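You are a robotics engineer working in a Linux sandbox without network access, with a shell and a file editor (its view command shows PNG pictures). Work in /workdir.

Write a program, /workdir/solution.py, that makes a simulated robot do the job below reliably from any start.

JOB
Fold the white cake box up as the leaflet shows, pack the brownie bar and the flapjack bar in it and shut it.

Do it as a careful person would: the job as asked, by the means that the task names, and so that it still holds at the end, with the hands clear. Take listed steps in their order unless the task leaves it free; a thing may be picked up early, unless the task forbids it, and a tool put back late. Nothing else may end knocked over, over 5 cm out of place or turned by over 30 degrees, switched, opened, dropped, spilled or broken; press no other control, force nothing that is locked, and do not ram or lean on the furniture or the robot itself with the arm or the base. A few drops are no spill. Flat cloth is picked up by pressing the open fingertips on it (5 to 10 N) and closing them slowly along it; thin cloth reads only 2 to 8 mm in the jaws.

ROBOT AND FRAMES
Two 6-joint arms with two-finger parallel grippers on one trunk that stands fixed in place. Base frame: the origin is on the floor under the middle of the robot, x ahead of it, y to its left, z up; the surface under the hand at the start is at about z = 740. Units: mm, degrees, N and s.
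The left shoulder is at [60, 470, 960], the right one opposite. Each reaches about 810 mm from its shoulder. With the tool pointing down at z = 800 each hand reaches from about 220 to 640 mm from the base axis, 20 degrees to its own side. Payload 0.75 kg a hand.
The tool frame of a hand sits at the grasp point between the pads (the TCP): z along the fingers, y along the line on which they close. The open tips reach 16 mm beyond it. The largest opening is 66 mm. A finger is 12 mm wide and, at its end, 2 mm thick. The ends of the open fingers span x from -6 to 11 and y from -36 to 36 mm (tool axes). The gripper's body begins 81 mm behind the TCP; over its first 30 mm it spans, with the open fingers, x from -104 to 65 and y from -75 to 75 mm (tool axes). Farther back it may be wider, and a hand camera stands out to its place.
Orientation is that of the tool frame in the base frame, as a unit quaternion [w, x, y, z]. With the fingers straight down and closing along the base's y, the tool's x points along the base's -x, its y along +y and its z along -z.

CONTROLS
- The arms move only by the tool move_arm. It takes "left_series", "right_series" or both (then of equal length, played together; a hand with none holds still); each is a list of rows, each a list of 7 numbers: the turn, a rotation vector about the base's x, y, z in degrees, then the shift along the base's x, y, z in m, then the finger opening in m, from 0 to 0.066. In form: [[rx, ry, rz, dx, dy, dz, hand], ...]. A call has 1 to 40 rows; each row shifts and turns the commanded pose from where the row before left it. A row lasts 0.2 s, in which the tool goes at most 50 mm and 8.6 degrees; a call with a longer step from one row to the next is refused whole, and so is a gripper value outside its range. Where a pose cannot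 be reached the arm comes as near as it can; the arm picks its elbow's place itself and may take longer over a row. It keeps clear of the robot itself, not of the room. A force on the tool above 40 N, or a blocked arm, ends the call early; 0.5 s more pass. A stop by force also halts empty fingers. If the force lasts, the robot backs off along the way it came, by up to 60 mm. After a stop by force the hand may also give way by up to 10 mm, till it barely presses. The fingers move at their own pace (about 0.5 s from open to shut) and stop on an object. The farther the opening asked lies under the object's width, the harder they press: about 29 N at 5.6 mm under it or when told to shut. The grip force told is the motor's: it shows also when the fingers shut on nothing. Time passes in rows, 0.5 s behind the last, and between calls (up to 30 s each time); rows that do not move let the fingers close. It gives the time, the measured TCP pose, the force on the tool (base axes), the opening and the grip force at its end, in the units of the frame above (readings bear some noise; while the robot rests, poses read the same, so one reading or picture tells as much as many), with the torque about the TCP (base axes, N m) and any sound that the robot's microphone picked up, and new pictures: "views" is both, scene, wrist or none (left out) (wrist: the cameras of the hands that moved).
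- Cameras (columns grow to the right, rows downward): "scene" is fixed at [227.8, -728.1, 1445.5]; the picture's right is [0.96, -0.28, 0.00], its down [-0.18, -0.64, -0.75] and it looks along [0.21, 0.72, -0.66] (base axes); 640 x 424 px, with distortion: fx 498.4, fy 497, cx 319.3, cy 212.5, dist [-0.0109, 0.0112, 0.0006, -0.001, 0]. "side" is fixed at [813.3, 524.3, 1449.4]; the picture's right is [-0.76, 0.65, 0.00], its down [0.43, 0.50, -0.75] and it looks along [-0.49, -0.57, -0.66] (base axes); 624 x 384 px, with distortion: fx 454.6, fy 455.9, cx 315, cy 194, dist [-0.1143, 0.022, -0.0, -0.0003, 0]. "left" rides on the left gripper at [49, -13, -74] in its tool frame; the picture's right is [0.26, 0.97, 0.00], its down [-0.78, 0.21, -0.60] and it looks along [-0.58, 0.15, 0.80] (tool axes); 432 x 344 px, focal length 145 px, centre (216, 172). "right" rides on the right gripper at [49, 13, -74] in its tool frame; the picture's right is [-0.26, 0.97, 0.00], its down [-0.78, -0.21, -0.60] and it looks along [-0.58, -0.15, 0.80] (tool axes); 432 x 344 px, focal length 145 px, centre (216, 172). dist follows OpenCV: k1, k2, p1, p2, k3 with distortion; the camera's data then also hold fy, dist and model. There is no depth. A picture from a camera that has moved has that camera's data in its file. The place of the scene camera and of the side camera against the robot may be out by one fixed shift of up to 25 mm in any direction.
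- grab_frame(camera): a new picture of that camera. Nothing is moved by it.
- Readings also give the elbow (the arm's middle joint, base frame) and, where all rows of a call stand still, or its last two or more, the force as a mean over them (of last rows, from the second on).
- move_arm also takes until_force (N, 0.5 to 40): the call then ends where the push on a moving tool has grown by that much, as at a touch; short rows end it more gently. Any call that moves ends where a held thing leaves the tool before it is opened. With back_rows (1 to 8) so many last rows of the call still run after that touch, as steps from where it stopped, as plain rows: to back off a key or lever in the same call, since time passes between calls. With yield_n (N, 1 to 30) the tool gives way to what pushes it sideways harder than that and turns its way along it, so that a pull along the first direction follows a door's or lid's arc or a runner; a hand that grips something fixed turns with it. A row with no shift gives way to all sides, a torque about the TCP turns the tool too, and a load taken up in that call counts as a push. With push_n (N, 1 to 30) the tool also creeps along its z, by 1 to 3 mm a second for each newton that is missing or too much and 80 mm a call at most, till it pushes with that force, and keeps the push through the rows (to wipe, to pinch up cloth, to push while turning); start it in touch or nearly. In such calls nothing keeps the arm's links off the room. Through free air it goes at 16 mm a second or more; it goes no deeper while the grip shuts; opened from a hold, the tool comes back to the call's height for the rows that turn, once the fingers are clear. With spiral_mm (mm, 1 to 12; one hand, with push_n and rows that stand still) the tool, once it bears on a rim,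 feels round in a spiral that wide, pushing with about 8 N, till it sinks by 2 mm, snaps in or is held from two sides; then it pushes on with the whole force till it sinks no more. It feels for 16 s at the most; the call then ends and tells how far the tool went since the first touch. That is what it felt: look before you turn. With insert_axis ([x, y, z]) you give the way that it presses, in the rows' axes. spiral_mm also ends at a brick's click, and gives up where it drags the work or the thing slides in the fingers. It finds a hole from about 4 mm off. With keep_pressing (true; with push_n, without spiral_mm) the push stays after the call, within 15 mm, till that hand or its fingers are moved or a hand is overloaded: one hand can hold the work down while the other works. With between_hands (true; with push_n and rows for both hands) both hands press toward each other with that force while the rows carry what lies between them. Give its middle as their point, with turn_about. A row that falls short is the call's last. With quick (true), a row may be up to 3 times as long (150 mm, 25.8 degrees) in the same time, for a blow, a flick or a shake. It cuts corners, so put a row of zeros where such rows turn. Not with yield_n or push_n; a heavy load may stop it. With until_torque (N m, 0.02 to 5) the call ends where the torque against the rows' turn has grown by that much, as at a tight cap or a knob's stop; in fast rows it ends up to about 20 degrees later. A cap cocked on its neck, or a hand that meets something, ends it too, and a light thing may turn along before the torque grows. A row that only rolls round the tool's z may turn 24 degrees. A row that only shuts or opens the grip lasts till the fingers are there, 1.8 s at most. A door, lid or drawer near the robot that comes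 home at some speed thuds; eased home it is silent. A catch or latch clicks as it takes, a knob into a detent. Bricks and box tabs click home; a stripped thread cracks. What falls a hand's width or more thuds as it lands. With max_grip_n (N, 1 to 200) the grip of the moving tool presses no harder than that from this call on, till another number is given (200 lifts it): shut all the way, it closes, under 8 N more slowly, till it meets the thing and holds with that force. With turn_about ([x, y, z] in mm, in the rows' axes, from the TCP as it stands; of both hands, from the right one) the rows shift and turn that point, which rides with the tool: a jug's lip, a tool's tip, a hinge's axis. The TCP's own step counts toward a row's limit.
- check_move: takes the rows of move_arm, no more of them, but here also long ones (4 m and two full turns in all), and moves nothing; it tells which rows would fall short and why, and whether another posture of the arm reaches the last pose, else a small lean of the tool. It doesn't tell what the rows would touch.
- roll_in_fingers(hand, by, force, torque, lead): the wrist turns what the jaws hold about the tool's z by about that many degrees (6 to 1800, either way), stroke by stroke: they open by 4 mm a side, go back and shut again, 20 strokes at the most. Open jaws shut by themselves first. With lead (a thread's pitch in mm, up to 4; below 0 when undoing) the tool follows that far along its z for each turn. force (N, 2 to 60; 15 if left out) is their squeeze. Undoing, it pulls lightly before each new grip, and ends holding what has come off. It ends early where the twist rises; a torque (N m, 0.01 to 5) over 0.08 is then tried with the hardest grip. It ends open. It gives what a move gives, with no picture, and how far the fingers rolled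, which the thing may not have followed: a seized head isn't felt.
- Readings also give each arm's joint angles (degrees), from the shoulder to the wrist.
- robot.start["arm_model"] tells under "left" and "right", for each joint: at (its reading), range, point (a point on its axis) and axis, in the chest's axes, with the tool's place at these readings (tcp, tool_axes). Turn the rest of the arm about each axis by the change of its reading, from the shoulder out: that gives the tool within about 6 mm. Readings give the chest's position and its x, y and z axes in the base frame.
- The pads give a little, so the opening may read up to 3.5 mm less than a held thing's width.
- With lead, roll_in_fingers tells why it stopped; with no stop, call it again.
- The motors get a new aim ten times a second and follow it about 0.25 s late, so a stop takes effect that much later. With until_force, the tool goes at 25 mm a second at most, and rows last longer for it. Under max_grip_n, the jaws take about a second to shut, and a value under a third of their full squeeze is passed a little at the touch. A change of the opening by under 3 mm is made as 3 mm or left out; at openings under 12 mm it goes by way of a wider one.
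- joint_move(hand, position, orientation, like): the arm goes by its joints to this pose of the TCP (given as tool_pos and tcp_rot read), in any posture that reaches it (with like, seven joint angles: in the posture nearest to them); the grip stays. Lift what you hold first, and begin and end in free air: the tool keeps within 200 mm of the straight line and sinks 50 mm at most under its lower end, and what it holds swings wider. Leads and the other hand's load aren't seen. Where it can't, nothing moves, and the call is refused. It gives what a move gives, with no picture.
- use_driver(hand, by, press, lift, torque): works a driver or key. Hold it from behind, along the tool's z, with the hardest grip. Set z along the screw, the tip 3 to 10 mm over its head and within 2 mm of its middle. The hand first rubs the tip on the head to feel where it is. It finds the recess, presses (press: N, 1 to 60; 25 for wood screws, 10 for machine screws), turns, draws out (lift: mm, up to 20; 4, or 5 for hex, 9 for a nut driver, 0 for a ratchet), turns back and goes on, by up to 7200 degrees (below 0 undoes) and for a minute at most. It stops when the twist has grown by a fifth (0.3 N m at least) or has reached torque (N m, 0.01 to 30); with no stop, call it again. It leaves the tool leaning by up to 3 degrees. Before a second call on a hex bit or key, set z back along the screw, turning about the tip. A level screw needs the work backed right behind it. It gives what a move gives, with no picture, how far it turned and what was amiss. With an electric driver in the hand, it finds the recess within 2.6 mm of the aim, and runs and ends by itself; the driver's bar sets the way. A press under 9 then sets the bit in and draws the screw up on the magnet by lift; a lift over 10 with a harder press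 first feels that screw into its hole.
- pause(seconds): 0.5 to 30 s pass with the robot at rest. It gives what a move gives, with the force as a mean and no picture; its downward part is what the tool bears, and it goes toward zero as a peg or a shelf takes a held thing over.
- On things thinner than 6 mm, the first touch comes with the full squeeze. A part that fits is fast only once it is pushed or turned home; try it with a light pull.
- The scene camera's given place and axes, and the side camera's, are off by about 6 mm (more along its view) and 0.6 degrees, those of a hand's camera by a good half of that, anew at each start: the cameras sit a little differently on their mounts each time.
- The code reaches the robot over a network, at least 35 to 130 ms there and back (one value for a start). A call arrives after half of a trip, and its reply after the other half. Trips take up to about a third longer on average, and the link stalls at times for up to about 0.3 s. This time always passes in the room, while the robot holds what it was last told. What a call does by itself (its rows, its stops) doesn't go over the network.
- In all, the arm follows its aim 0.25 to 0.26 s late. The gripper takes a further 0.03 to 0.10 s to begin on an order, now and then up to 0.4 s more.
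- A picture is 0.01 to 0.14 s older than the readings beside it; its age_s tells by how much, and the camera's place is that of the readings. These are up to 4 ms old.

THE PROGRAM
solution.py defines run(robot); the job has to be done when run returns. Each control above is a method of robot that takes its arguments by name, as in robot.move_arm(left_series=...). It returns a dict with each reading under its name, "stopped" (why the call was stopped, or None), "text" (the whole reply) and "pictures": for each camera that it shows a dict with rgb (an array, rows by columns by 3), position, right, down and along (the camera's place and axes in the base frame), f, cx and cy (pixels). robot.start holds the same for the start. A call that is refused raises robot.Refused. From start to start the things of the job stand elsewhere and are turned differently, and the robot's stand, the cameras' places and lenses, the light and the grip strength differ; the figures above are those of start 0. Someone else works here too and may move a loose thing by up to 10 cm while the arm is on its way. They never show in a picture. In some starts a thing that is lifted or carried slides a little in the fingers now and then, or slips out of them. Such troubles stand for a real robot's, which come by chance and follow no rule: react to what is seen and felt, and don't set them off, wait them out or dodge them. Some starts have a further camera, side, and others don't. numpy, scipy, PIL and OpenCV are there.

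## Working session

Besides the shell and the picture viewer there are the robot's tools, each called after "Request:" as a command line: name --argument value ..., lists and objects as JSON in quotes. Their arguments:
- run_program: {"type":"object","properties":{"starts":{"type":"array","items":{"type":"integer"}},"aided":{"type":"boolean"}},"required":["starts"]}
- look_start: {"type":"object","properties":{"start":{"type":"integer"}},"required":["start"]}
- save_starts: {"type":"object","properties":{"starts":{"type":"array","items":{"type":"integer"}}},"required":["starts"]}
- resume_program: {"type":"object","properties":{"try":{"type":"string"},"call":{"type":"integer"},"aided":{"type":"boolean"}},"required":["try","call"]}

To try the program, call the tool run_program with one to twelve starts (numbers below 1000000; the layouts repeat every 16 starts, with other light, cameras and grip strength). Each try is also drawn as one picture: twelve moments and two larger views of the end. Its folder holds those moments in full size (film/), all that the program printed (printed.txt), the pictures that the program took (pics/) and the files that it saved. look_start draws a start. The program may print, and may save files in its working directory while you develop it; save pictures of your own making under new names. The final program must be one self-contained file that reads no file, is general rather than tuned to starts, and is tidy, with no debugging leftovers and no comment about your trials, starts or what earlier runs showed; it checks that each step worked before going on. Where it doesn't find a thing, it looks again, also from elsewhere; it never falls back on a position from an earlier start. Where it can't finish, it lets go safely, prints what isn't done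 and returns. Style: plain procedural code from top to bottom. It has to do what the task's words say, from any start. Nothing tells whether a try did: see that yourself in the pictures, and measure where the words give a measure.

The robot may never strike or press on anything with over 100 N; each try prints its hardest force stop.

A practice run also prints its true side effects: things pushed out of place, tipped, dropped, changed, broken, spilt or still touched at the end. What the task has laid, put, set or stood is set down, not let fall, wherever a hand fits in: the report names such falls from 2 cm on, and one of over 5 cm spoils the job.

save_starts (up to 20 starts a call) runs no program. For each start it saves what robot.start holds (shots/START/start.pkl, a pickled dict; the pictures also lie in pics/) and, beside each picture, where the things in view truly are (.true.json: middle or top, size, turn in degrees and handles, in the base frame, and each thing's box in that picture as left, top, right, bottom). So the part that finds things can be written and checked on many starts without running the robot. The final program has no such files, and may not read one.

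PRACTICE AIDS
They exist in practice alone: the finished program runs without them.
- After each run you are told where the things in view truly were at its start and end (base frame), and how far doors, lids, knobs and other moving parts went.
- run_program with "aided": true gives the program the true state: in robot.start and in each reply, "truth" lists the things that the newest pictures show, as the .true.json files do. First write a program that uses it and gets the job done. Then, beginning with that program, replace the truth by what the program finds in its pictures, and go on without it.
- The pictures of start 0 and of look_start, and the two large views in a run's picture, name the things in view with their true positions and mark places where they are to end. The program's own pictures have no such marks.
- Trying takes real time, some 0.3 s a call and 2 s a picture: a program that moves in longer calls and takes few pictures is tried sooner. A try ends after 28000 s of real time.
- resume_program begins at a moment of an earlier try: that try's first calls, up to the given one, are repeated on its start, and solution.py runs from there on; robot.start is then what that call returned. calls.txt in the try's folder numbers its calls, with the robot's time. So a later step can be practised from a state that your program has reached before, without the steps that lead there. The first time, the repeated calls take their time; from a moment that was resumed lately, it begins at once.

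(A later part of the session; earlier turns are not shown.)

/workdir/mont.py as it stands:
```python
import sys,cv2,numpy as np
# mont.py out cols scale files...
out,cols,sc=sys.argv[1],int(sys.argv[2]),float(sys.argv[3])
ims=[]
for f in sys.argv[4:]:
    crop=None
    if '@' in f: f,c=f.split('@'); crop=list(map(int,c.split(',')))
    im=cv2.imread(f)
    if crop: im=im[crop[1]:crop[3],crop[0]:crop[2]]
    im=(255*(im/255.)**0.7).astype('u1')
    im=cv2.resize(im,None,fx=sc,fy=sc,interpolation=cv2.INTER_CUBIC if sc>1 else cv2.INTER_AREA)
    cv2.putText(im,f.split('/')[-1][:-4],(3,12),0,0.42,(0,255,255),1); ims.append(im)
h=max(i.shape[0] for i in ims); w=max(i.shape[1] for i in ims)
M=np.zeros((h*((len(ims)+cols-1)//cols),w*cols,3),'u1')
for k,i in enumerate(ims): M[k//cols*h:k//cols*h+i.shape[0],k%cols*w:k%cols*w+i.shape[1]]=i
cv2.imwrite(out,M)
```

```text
truly, at the start (base frame, mm): white cake box middle [415.0, -59.0, 741.0], turned -161.0 degrees; brownie bar middle [340.0, 301.0, 749.0], turned -92.0 degrees; white cake box inside top [415.0, -60.0, 743.0], turned -161.0 degrees; flapjack bar middle [527.0, 154.0, 749.0], turned -102.0 degrees; white cake box inner wall middle [358.0, 105.0, 741.0], turned to -0.0 degrees (shut 90.0, open 0.0); white cake box wall top middle [368.0, 77.0, 741.0], turned to -0.0 degrees (shut 90.0, open 0.0); white cake box right side middle [312.0, -94.0, 741.0], turned to -0.0 degrees (shut 90.0, open 0.0); white cake box right front ear middle [276.0, 13.0, 741.0], turned to -0.0 degrees (shut 90.0, open 0.0); white cake box front wall middle [378.0, 49.0, 741.0], turned to -0.0 degrees (shut 90.0, open 0.0); white cake box left front ear middle [480.0, 83.0, 741.0], turned to -0.0 degrees (shut 90.0, open 0.0); white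 cake box right back ear middle [349.0, -200.0, 741.0], turned to 0.0 degrees (shut 90.0, open 0.0); white cake box back wall middle [452.0, -166.0, 741.0], turned to -0.0 degrees (shut 90.0, open 0.0); white cake box left side middle [517.0, -23.0, 741.0], turned to -0.0 degrees (shut 90.0, open 0.0); white cake box left back ear middle [553.0, -130.0, 741.0], turned to 0.0 degrees (shut 90.0, open 0.0); white cake box right lid wing middle [396.0, -303.0, 741.0], turned to 0.0 degrees (shut 90.0, open 0.0); white cake box lid middle [487.0, -268.0, 741.0], turned to 0.0 degrees (shut 90.0, open 0.0)
truly, at the end (base frame, mm): white cake box middle [386.0, 117.0, 741.0], turned -179.0 degrees; brownie bar middle [387.0, 135.0, 752.0], turned -90.0 degrees; white cake box inside top [386.0, 115.0, 743.0], turned -179.0 degrees; flapjack bar middle [387.0, 75.0, 752.0], turned -90.0 degrees; white cake box wall top middle [385.0, 201.0, 795.0], turned to 89.3 degrees (shut 90.0, open 0.0); white cake box front wall middle [385.0, 204.0, 768.0], turned to 89.5 degrees (shut 90.0, open 0.0); white cake box right front ear middle [333.0, 200.0, 768.0], turned to 89.6 degrees (shut 90.0, open 0.0); white cake box lid flap middle [385.0, 192.0, 774.0], turned to 88.2 degrees (shut 90.0, open 0.0); white cake box inner wall middle [385.0, 197.0, 768.0], turned to 89.9 degrees (shut 90.0, open 0.0); white cake box left front ear middle [437.0, 201.0, 768.0], turned to 89.6 degrees (shut 90.0, open 0.0); white cake box lid middle [386.0, 110.0, 795.0], turned to 91.5 degrees (shut 90.0, open 0.0); white cake box right lid wing middle [311.0, 113.0, 775.0], turned to 95.7 degrees (shut 90.0, open 0.0); white cake box right side middle [305.0, 116.0, 768.0], turned to 90.3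 degrees (shut 90.0, open 0.0); white cake box left lid wing middle [461.0, 114.0, 775.0], turned to 96.4 degrees (shut 90.0, open 0.0); white cake box left side middle [467.0, 118.0, 768.0], turned to 89.7 degrees (shut 90.0, open 0.0); white cake box right back ear middle [335.0, 35.0, 768.0], turned to 92.3 degrees (shut 90.0, open 0.0)
truly, parts that move: white cake box inner wall turns from 90 (shut) to 0 (open) degrees: -0 at the start, -0 to 131.5 on the way, 89.9 at the end; white cake box wall top turns from 90 (shut) to 0 (open) degrees: -0 at the start, -0.1 to 94.5 on the way, 89.3 at the end; white cake box right side turns from 90 (shut) to 0 (open) degrees: -0 at the start, -0 to 153.7 on the way, 90.3 at the end; white cake box right front ear turns from 90 (shut) to 0 (open) degrees: -0 at the start, -55 to 150 on the way, 89.6 at the end; white cake box front wall turns from 90 (shut) to 0 (open) degrees: -0 at the start, -0.1 to 90.6 on the way, 89.5 at the end; white cake box left front ear turns from 90 (shut) to 0 (open) degrees: -0 at the start, -62.1 to 152.4 on the way, 89.6 at the end; white cake box right back ear turns from 90 (shut) to 0 (open) degrees: 0 at the start, -55 to 156.5 on the way, 92.3 at the end; white cake box back wall turns from 90 (shut) to 0 (open) degrees: -0 at the start, -1.4 to 90.6 on the way, 87.8 at the end
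The box is folded, packed and shut.

start 1057: the program ran to its end; ended at 1140 s after 549 calls; force stops 0; side effects: none; picture: runs/177_start1057/film.png
truly, at the start (base frame, mm): white cake box middle [371.0, -75.0, 741.0], turned -154.0 degrees; brownie bar middle [486.0, 333.0, 749.0], turned 47.0 degrees; white cake box inside top [372.0, -77.0, 743.0], turned -154.0 degrees; flapjack bar middle [413.0, 185.0, 749.0], turned 79.0 degrees; white cake box right side middle [274.0, -122.0, 741.0], turned to -0.0 degrees (shut 90.0, open 0.0); white cake box inner wall middle [296.0, 80.0, 741.0], turned to -0.0 degrees (shut 90.0, open 0.0); white cake box back wall middle [420.0, -177.0, 741.0], turned to -0.0 degrees (shut 90.0, open 0.0); white cake box right back ear middle [323.0, -224.0, 741.0], turned to 0.0 degrees (shut 90.0, open 0.0); white cake box left front ear middle [419.0, 73.0, 741.0], turned to -0.0 degrees (shut 90.0, open 0.0); white cake box wall top middle [309.0, 54.0, 741.0], turned to -0.0 degrees (shut 90.0, open 0.0); white cake box front wall middle [322.0, 27.0, 741.0], turned to -0.0 degrees (shut 90.0, open 0.0); white cake box right front ear middle [225.0, -21.0, 741.0], turned to -0.0 degrees (shut 90.0, open 0.0); white cake box left side middle [468.0, -28.0, 741.0], turned to -0.0 degrees (shut 90.0, open 0.0); white cake box left back ear middle [517.0, -129.0, 741.0], turned to 0.0 degrees (shut 90.0, open 0.0); white cake box lid middle [468.0, -274.0, 741.0], turned to 0.0 degrees (shut 90.0, open 0.0); white cake box right lid wing middle [381.0, -320.0, 741.0], turned to 0.0 degrees (shut 90.0, open 0.0)
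truly, at the end (base frame, mm): white cake box middle [385.0, 109.0, 741.0], turned 178.0 degrees; white cake box wall top middle [387.0, 193.0, 794.0], turned to 92.6 degrees (shut 90.0, open 0.0); white cake box front wall middle [387.0, 196.0, 768.0], turned to 89.5 degrees (shut 90.0, open 0.0); white cake box lid flap middle [387.0, 185.0, 774.0], turned to 88.1 degrees (shut 90.0, open 0.0); white cake box inner wall middle [387.0, 189.0, 768.0], turned to 86.6 degrees (shut 90.0, open 0.0); white cake box left front ear middle [439.0, 191.0, 767.0], turned to 89.6 degrees (shut 90.0, open 0.0); white cake box lid middle [385.0, 102.0, 795.0], turned to 91.5 degrees (shut 90.0, open 0.0); white cake box right lid wing middle [310.0, 108.0, 775.0], turned to 95.5 degrees (shut 90.0, open 0.0); white cake box right side middle [303.0, 112.0, 768.0], turned to 89.9 degrees (shut 90.0, open 0.0); white cake box left lid wing middle [460.0, 104.0, 775.0], turned to 94.3 degrees (shut 90.0, open 0.0); white cake box left side middle [466.0, 107.0, 768.0], turned to 91.2 degrees (shut 90.0, open 0.0); white cake box right back ear middle [330.0, 29.0, 768.0], turned to 91.8 degrees (shut 90.0, open 0.0); white cake box back wall middle [382.0, 22.0, 768.0], turned to 87.8 degrees (shut 90.0, open 0.0); white cake box left back ear middle [434.0, 26.0, 767.0], turned to 92.5 degrees (shut 90.0, open 0.0); leaflet middle [724.0, -167.0, 873.0], turned -87.0 degrees
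truly, parts that move: white cake box right side turns from 90 (shut) to 0 (open) degrees: -0 at the start, -0 to 154.6 on the way, 89.9 at the end; white cake box inner wall turns from 90 (shut) to 0 (open) degrees: -0 at the start, -0 to 117.2 on the way, 86.6 at the end; white cake box back wall turns from 90 (shut) to 0 (open) degrees: -0 at the start, -1.7 to 90.6 on the way, 87.8 at the end; white cake box right back ear turns from 90 (shut) to 0 (open) degrees: 0 at the start, -57.9 to 156.4 on the way, 91.8 at the end; white cake box left front ear turns from 90 (shut) to 0 (open) degrees: -0 at the start, -61.2 to 151.6 on the way, 89.6 at the end; white cake box wall top turns from 90 (shut) to 0 (open) degrees: -0 at the start, -0 to 97.2 on the way, 92.6 at the end; white cake box front wall turns from 90 (shut) to 0 (open) degrees: -0 at the start, -0.1 to 90.5 on the way, 89.5 at the end; white cake box right front ear turns from 90 (shut) to 0 (open) degrees: -0 at the start, -58 to 149.3 on the way, 89.6 at the end
The box is folded, packed and shut.

start 1058: the program ran to its end; ended at 1229 s after 587 calls; force stops 0; side effects: none; picture: runs/177_start1058/film.png
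truly, at the start (base frame, mm): white cake box middle [419.0, -128.0, 741.0], turned -157.0 degrees; brownie bar middle [305.0, 115.0, 749.0], turned -108.0 degrees; white cake box inside top [419.0, -130.0, 743.0], turned -157.0 degrees; flapjack bar middle [523.0, 226.0, 749.0], turned -178.0 degrees; white cake box right front ear middle [275.0, -67.0, 741.0], turned to -0.0 degrees (shut 90.0, open 0.0); white cake box inner wall middle [351.0, 30.0, 741.0], turned to -0.0 degrees (shut 90.0, open 0.0); white cake box right side middle [319.0, -171.0, 741.0], turned to -0.0 degrees (shut 90.0, open 0.0); white cake box front wall middle [374.0, -24.0, 741.0], turned to -0.0 degrees (shut 90.0, open 0.0); white cake box wall top middle [362.0, 3.0, 741.0], turned to -0.0 degrees (shut 90.0, open 0.0); white cake box left front ear middle [474.0, 18.0, 741.0], turned to -0.0 degrees (shut 90.0, open 0.0); white cake box right back ear middle [363.0, -274.0, 741.0], turned to 0.0 degrees (shut 90.0, open 0.0); white cake box back wall middle [463.0, -233.0, 741.0], turned to -0.0 degrees (shut 90.0, open 0.0); white cake box left side middle [518.0, -86.0, 741.0], turned to -0.0 degrees (shut 90.0, open 0.0); white cake box left back ear middle [562.0, -189.0, 741.0], turned to 0.0 degrees (shut 90.0, open 0.0); white cake box right lid wing middle [417.0, -373.0, 741.0], turned to 0.0 degrees (shut 90.0, open 0.0)
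truly, at the end (base frame, mm): white cake box middle [387.0, 118.0, 741.0], turned 179.0 degrees; brownie bar middle [387.0, 139.0, 752.0], turned -91.0 degrees; white cake box inside top [387.0, 116.0, 743.0], turned 179.0 degrees; flapjack bar middle [388.0, 77.0, 752.0], turned 90.0 degrees; white cake box wall top middle [388.0, 201.0, 795.0], turned to 89.8 degrees (shut 90.0, open 0.0); white cake box right front ear middle [336.0, 202.0, 768.0], turned to 89.6 degrees (shut 90.0, open 0.0); white cake box front wall middle [389.0, 204.0, 768.0], turned to 89.5 degrees (shut 90.0, open 0.0); white cake box lid flap middle [388.0, 193.0, 774.0], turned to 88.1 degrees (shut 90.0, open 0.0); white cake box inner wall middle [388.0, 197.0, 768.0], turned to 89.4 degrees (shut 90.0, open 0.0); white cake box left front ear middle [440.0, 200.0, 767.0], turned to 89.6 degrees (shut 90.0, open 0.0); white cake box lid middle [387.0, 111.0, 795.0], turned to 91.6 degrees (shut 90.0, open 0.0); white cake box right lid wing middle [311.0, 116.0, 775.0], turned to 93.5 degrees (shut 90.0, open 0.0); white cake box right side middle [305.0, 119.0, 768.0], turned to 89.7 degrees (shut 90.0, open 0.0); white cake box left lid wing middle [463.0, 113.0, 775.0], turned to 91.0 degrees (shut 90.0, open 0.0); white cake box left side middle [468.0, 116.0, 768.0], turned to 91.4 degrees (shut 90.0, open 0.0); white cake box right back ear middle [333.0, 37.0, 768.0], turned to 92.5 degrees (shut 90.0, open 0.0)
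truly, parts that move: white cake box right front ear turns from 90 (shut) to 0 (open) degrees: -0 at the start, -54.3 to 147.9 on the way, 89.6 at the end; white cake box inner wall turns from 90 (shut) to 0 (open) degrees: -0 at the start, -0 to 129.3 on the way, 89.4 at the end; white cake box right side turns from 90 (shut) to 0 (open) degrees: -0 at the start, -0 to 153.5 on the way, 89.7 at the end; white cake box front wall turns from 90 (shut) to 0 (open) degrees: -0 at the start, -0.1 to 90.6 on the way, 89.5 at the end; white cake box wall top turns from 90 (shut) to 0 (open) degrees: -0 at the start, -0.2 to 94.6 on the way, 89.8 at the end; white cake box left front ear turns from 90 (shut) to 0 (open) degrees: -0 at the start, -72.5 to 151.6 on the way, 89.6 at the end; white cake box right back ear turns from 90 (shut) to 0 (open) degrees: 0 at the start, -54.3 to 157.8 on the way, 92.5 at the end; white cake box back wall turns from 90 (shut) to 0 (open) degrees: -0 at the start, -1.3 to 90.6 on the way, 87.9 at the end
The box is folded, packed and shut.

start 1059: the program ran to its end; ended at 1176 s after 604 calls; force stops 0; side effects: none; picture: runs/177_start1059/film.png
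truly, at the start (base frame, mm): white cake box middle [361.0, -89.0, 741.0], turned -163.0 degrees; brownie bar middle [331.0, 212.0, 749.0], turned 78.0 degrees; white cake box inside top [361.0, -91.0, 743.0], turned -163.0 degrees; flapjack bar middle [466.0, 150.0, 749.0], turned 61.0 degrees; white cake box right side middle [257.0, -120.0, 741.0], turned to -0.0 degrees (shut 90.0, open 0.0); white cake box back wall middle [393.0, -197.0, 741.0], turned to -0.0 degrees (shut 90.0, open 0.0); white cake box right back ear middle [290.0, -228.0, 741.0], turned to 0.0 degrees (shut 90.0, open 0.0); white cake box left front ear middle [432.0, 50.0, 741.0], turned to -0.0 degrees (shut 90.0, open 0.0); white cake box left side middle [464.0, -58.0, 741.0], turned to -0.0 degrees (shut 90.0, open 0.0); white cake box front wall middle [328.0, 20.0, 741.0], turned to -0.0 degrees (shut 90.0, open 0.0); white cake box inner wall middle [311.0, 76.0, 741.0], turned to -0.0 degrees (shut 90.0, open 0.0); white cake box right front ear middle [225.0, -12.0, 741.0], turned to -0.0 degrees (shut 90.0, open 0.0); white cake box left back ear middle [497.0, -166.0, 741.0], turned to 0.0 degrees (shut 90.0, open 0.0); white cake box lid middle [424.0, -301.0, 741.0], turned to 0.0 degrees (shut 90.0, open 0.0); white cake box right lid wing middle [332.0, -332.0, 741.0], turned to 0.0 degrees (shut 90.0, open 0.0); white cake box wall top middle [320.0, 48.0, 741.0], turned to -0.0 degrees (shut 90.0, open 0.0)
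truly, at the end (base frame, mm): white cake box middle [407.0, 107.0, 741.0], turned -179.0 degrees; brownie bar middle [407.0, 127.0, 752.0], turned 90.0 degrees; white cake box inside top [407.0, 105.0, 743.0], turned -179.0 degrees; flapjack bar middle [411.0, 65.0, 752.0], turned 91.0 degrees; white cake box wall top middle [406.0, 191.0, 794.0], turned to 94.2 degrees (shut 90.0, open 0.0); white cake box right front ear middle [354.0, 190.0, 768.0], turned to 89.6 degrees (shut 90.0, open 0.0); white cake box front wall middle [406.0, 194.0, 768.0], turned to 89.5 degrees (shut 90.0, open 0.0); white cake box inner wall middle [406.0, 187.0, 768.0], turned to 86.0 degrees (shut 90.0, open 0.0); white cake box lid flap middle [406.0, 183.0, 772.0], turned to 86.2 degrees (shut 90.0, open 0.0); white cake box left front ear middle [458.0, 191.0, 768.0], turned to 89.6 degrees (shut 90.0, open 0.0); white cake box lid middle [408.0, 100.0, 794.0], turned to 92.5 degrees (shut 90.0, open 0.0); white cake box right lid wing middle [333.0, 102.0, 774.0], turned to 95.8 degrees (shut 90.0, open 0.0); white cake box right side middle [326.0, 106.0, 768.0], turned to 89.7 degrees (shut 90.0, open 0.0); white cake box left lid wing middle [482.0, 105.0, 774.0], turned to 96.7 degrees (shut 90.0, open 0.0); white cake box left side middle [489.0, 109.0, 768.0], turned to 90.4 degrees (shut 90.0, open 0.0); white cake box right back ear middle [357.0, 24.0, 768.0], turned to 91.2 degrees (shut 90.0, open 0.0)
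truly, parts that move: white cake box right side turns from 90 (shut) to 0 (open) degrees: -0 at the start, -0 to 151.1 on the way, 89.7 at the end; white cake box back wall turns from 90 (shut) to 0 (open) degrees: -0 at the start, -1 to 90.6 on the way, 87.8 at the end; white cake box right back ear turns from 90 (shut) to 0 (open) degrees: 0 at the start, -45.5 to 157.8 on the way, 91.2 at the end; white cake box left front ear turns from 90 (shut) to 0 (open) degrees: -0 at the start, -60.6 to 152 on the way, 89.6 at the end; white cake box left side turns from 90 (shut) to 0 (open) degrees: -0 at the start, -0 to 155.5 on the way, 90.4 at the end; white cake box front wall turns from 90 (shut) to 0 (open) degrees: -0 at the start, -0.1 to 90.5 on the way, 89.5 at the end; white cake box inner wall turns from 90 (shut) to 0 (open) degrees: -0 at the start, -0 to 110.7 on the way, 86 at the end; white cake box right front ear turns from 90 (shut) to 0 (open) degrees: -0 at the start, -45.5 to 149 on the way, 89.6 at the end
The box is folded, packed and shut.
```

```bash
cd /workdir; cmp solution.py final_177.py && echo same; python3 endview.py 177; grep -H . runs/177_start*/printed.txt | cut -c6-200
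```

```text
same
177_start1048/printed.txt:The box is folded, packed and shut.
177_start1049/printed.txt:The box is folded, packed and shut.
177_start1050/printed.txt:Cut short in pack: stopped in row 6 (left hand): the held thing left the tool; the commanded pose is now the measured one
177_start1050/printed.txt:The box is folded, packed and shut.
177_start1051/printed.txt:The box is folded, packed and shut.
177_start1052/printed.txt:The box is folded, packed and shut.
177_start1053/printed.txt:The box is folded, packed and shut.
177_start1054/printed.txt:The box is folded, packed and shut.
177_start1055/printed.txt:The box is folded, packed and shut.
177_start1056/printed.txt:The box is folded, packed and shut.
177_start1057/printed.txt:The box is folded, packed and shut.
177_start1058/printed.txt:The box is folded, packed and shut.
177_start1059/printed.txt:The box is folded, packed and shut.
```

View /workdir/v/end.png

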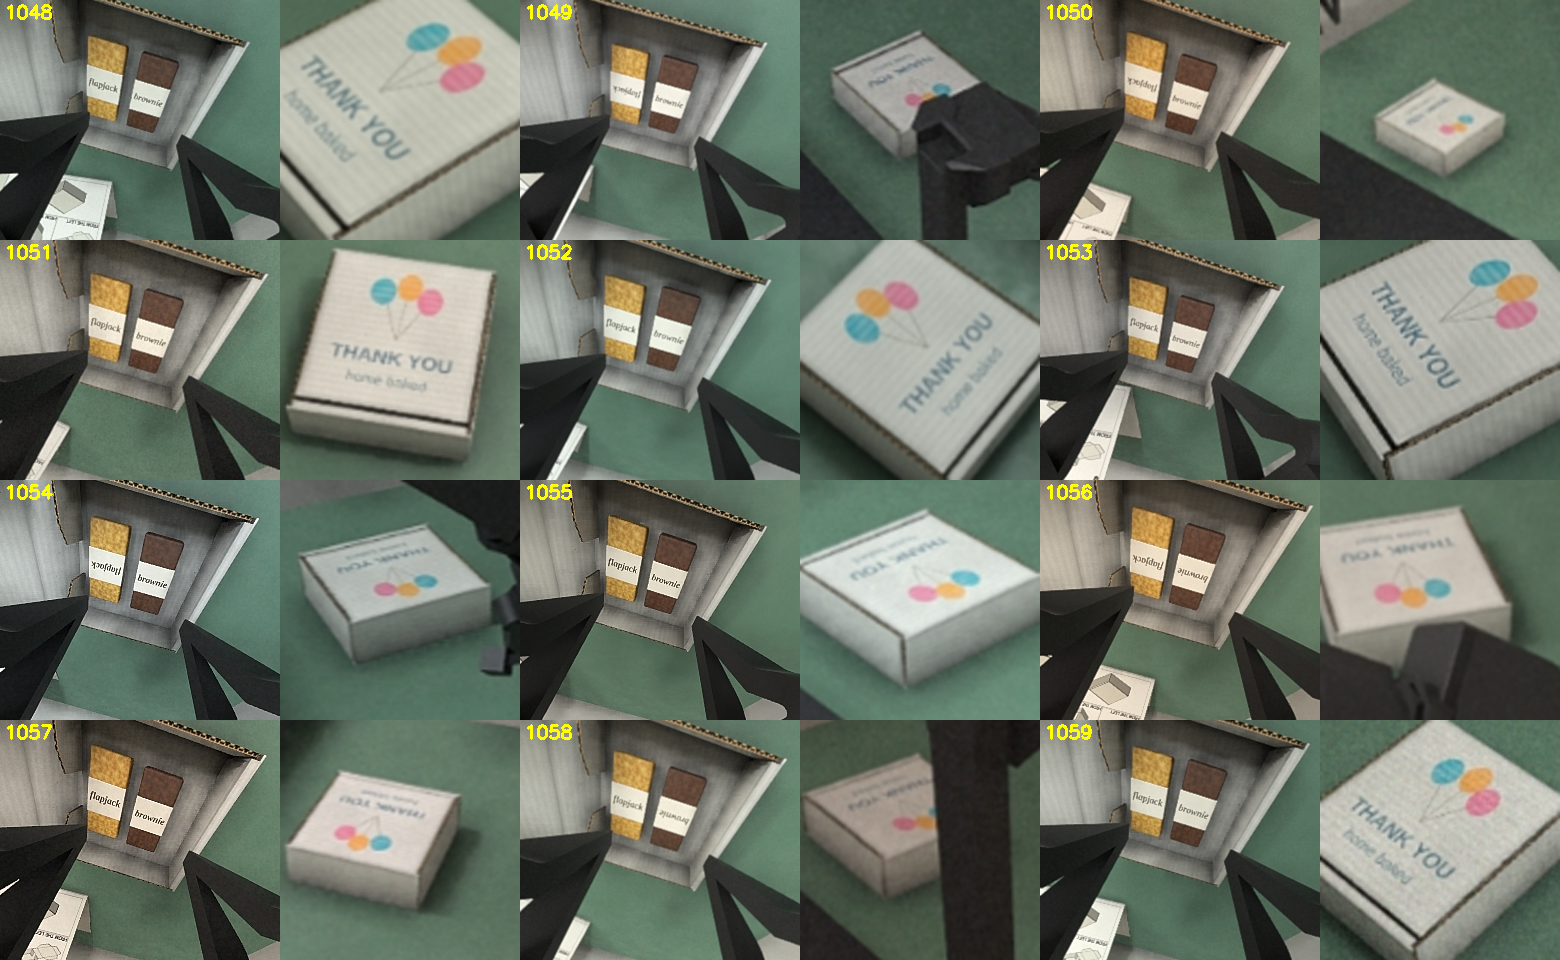

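```bash
cd /workdir; cmp solution.py final_177.py && cmp solution.py runs/177_start1050/solution.py && echo "same as tried"; wc -l solution.py; grep -n -i "HARNESS\|pickle\|open(\|truth\|debug" solution.py; P=runs/177_start1050/pics; F=$(ls $P | grep _left.png | sort -n | tail -22 | head -18 | sed "s|^|$P/|"); python3 mont.py v/a.png 6 0.6 $F
```

```text
same as tried
1601 solution.py
```

View /workdir/v/a.png

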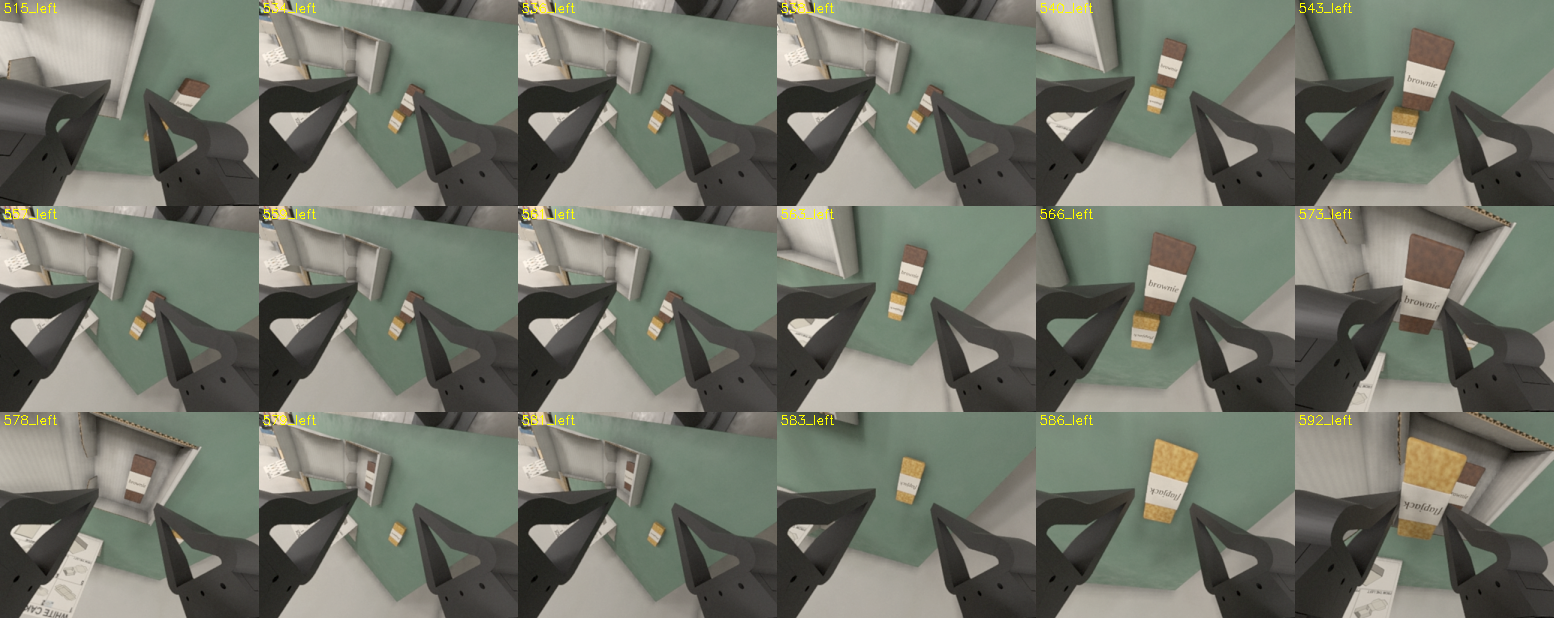

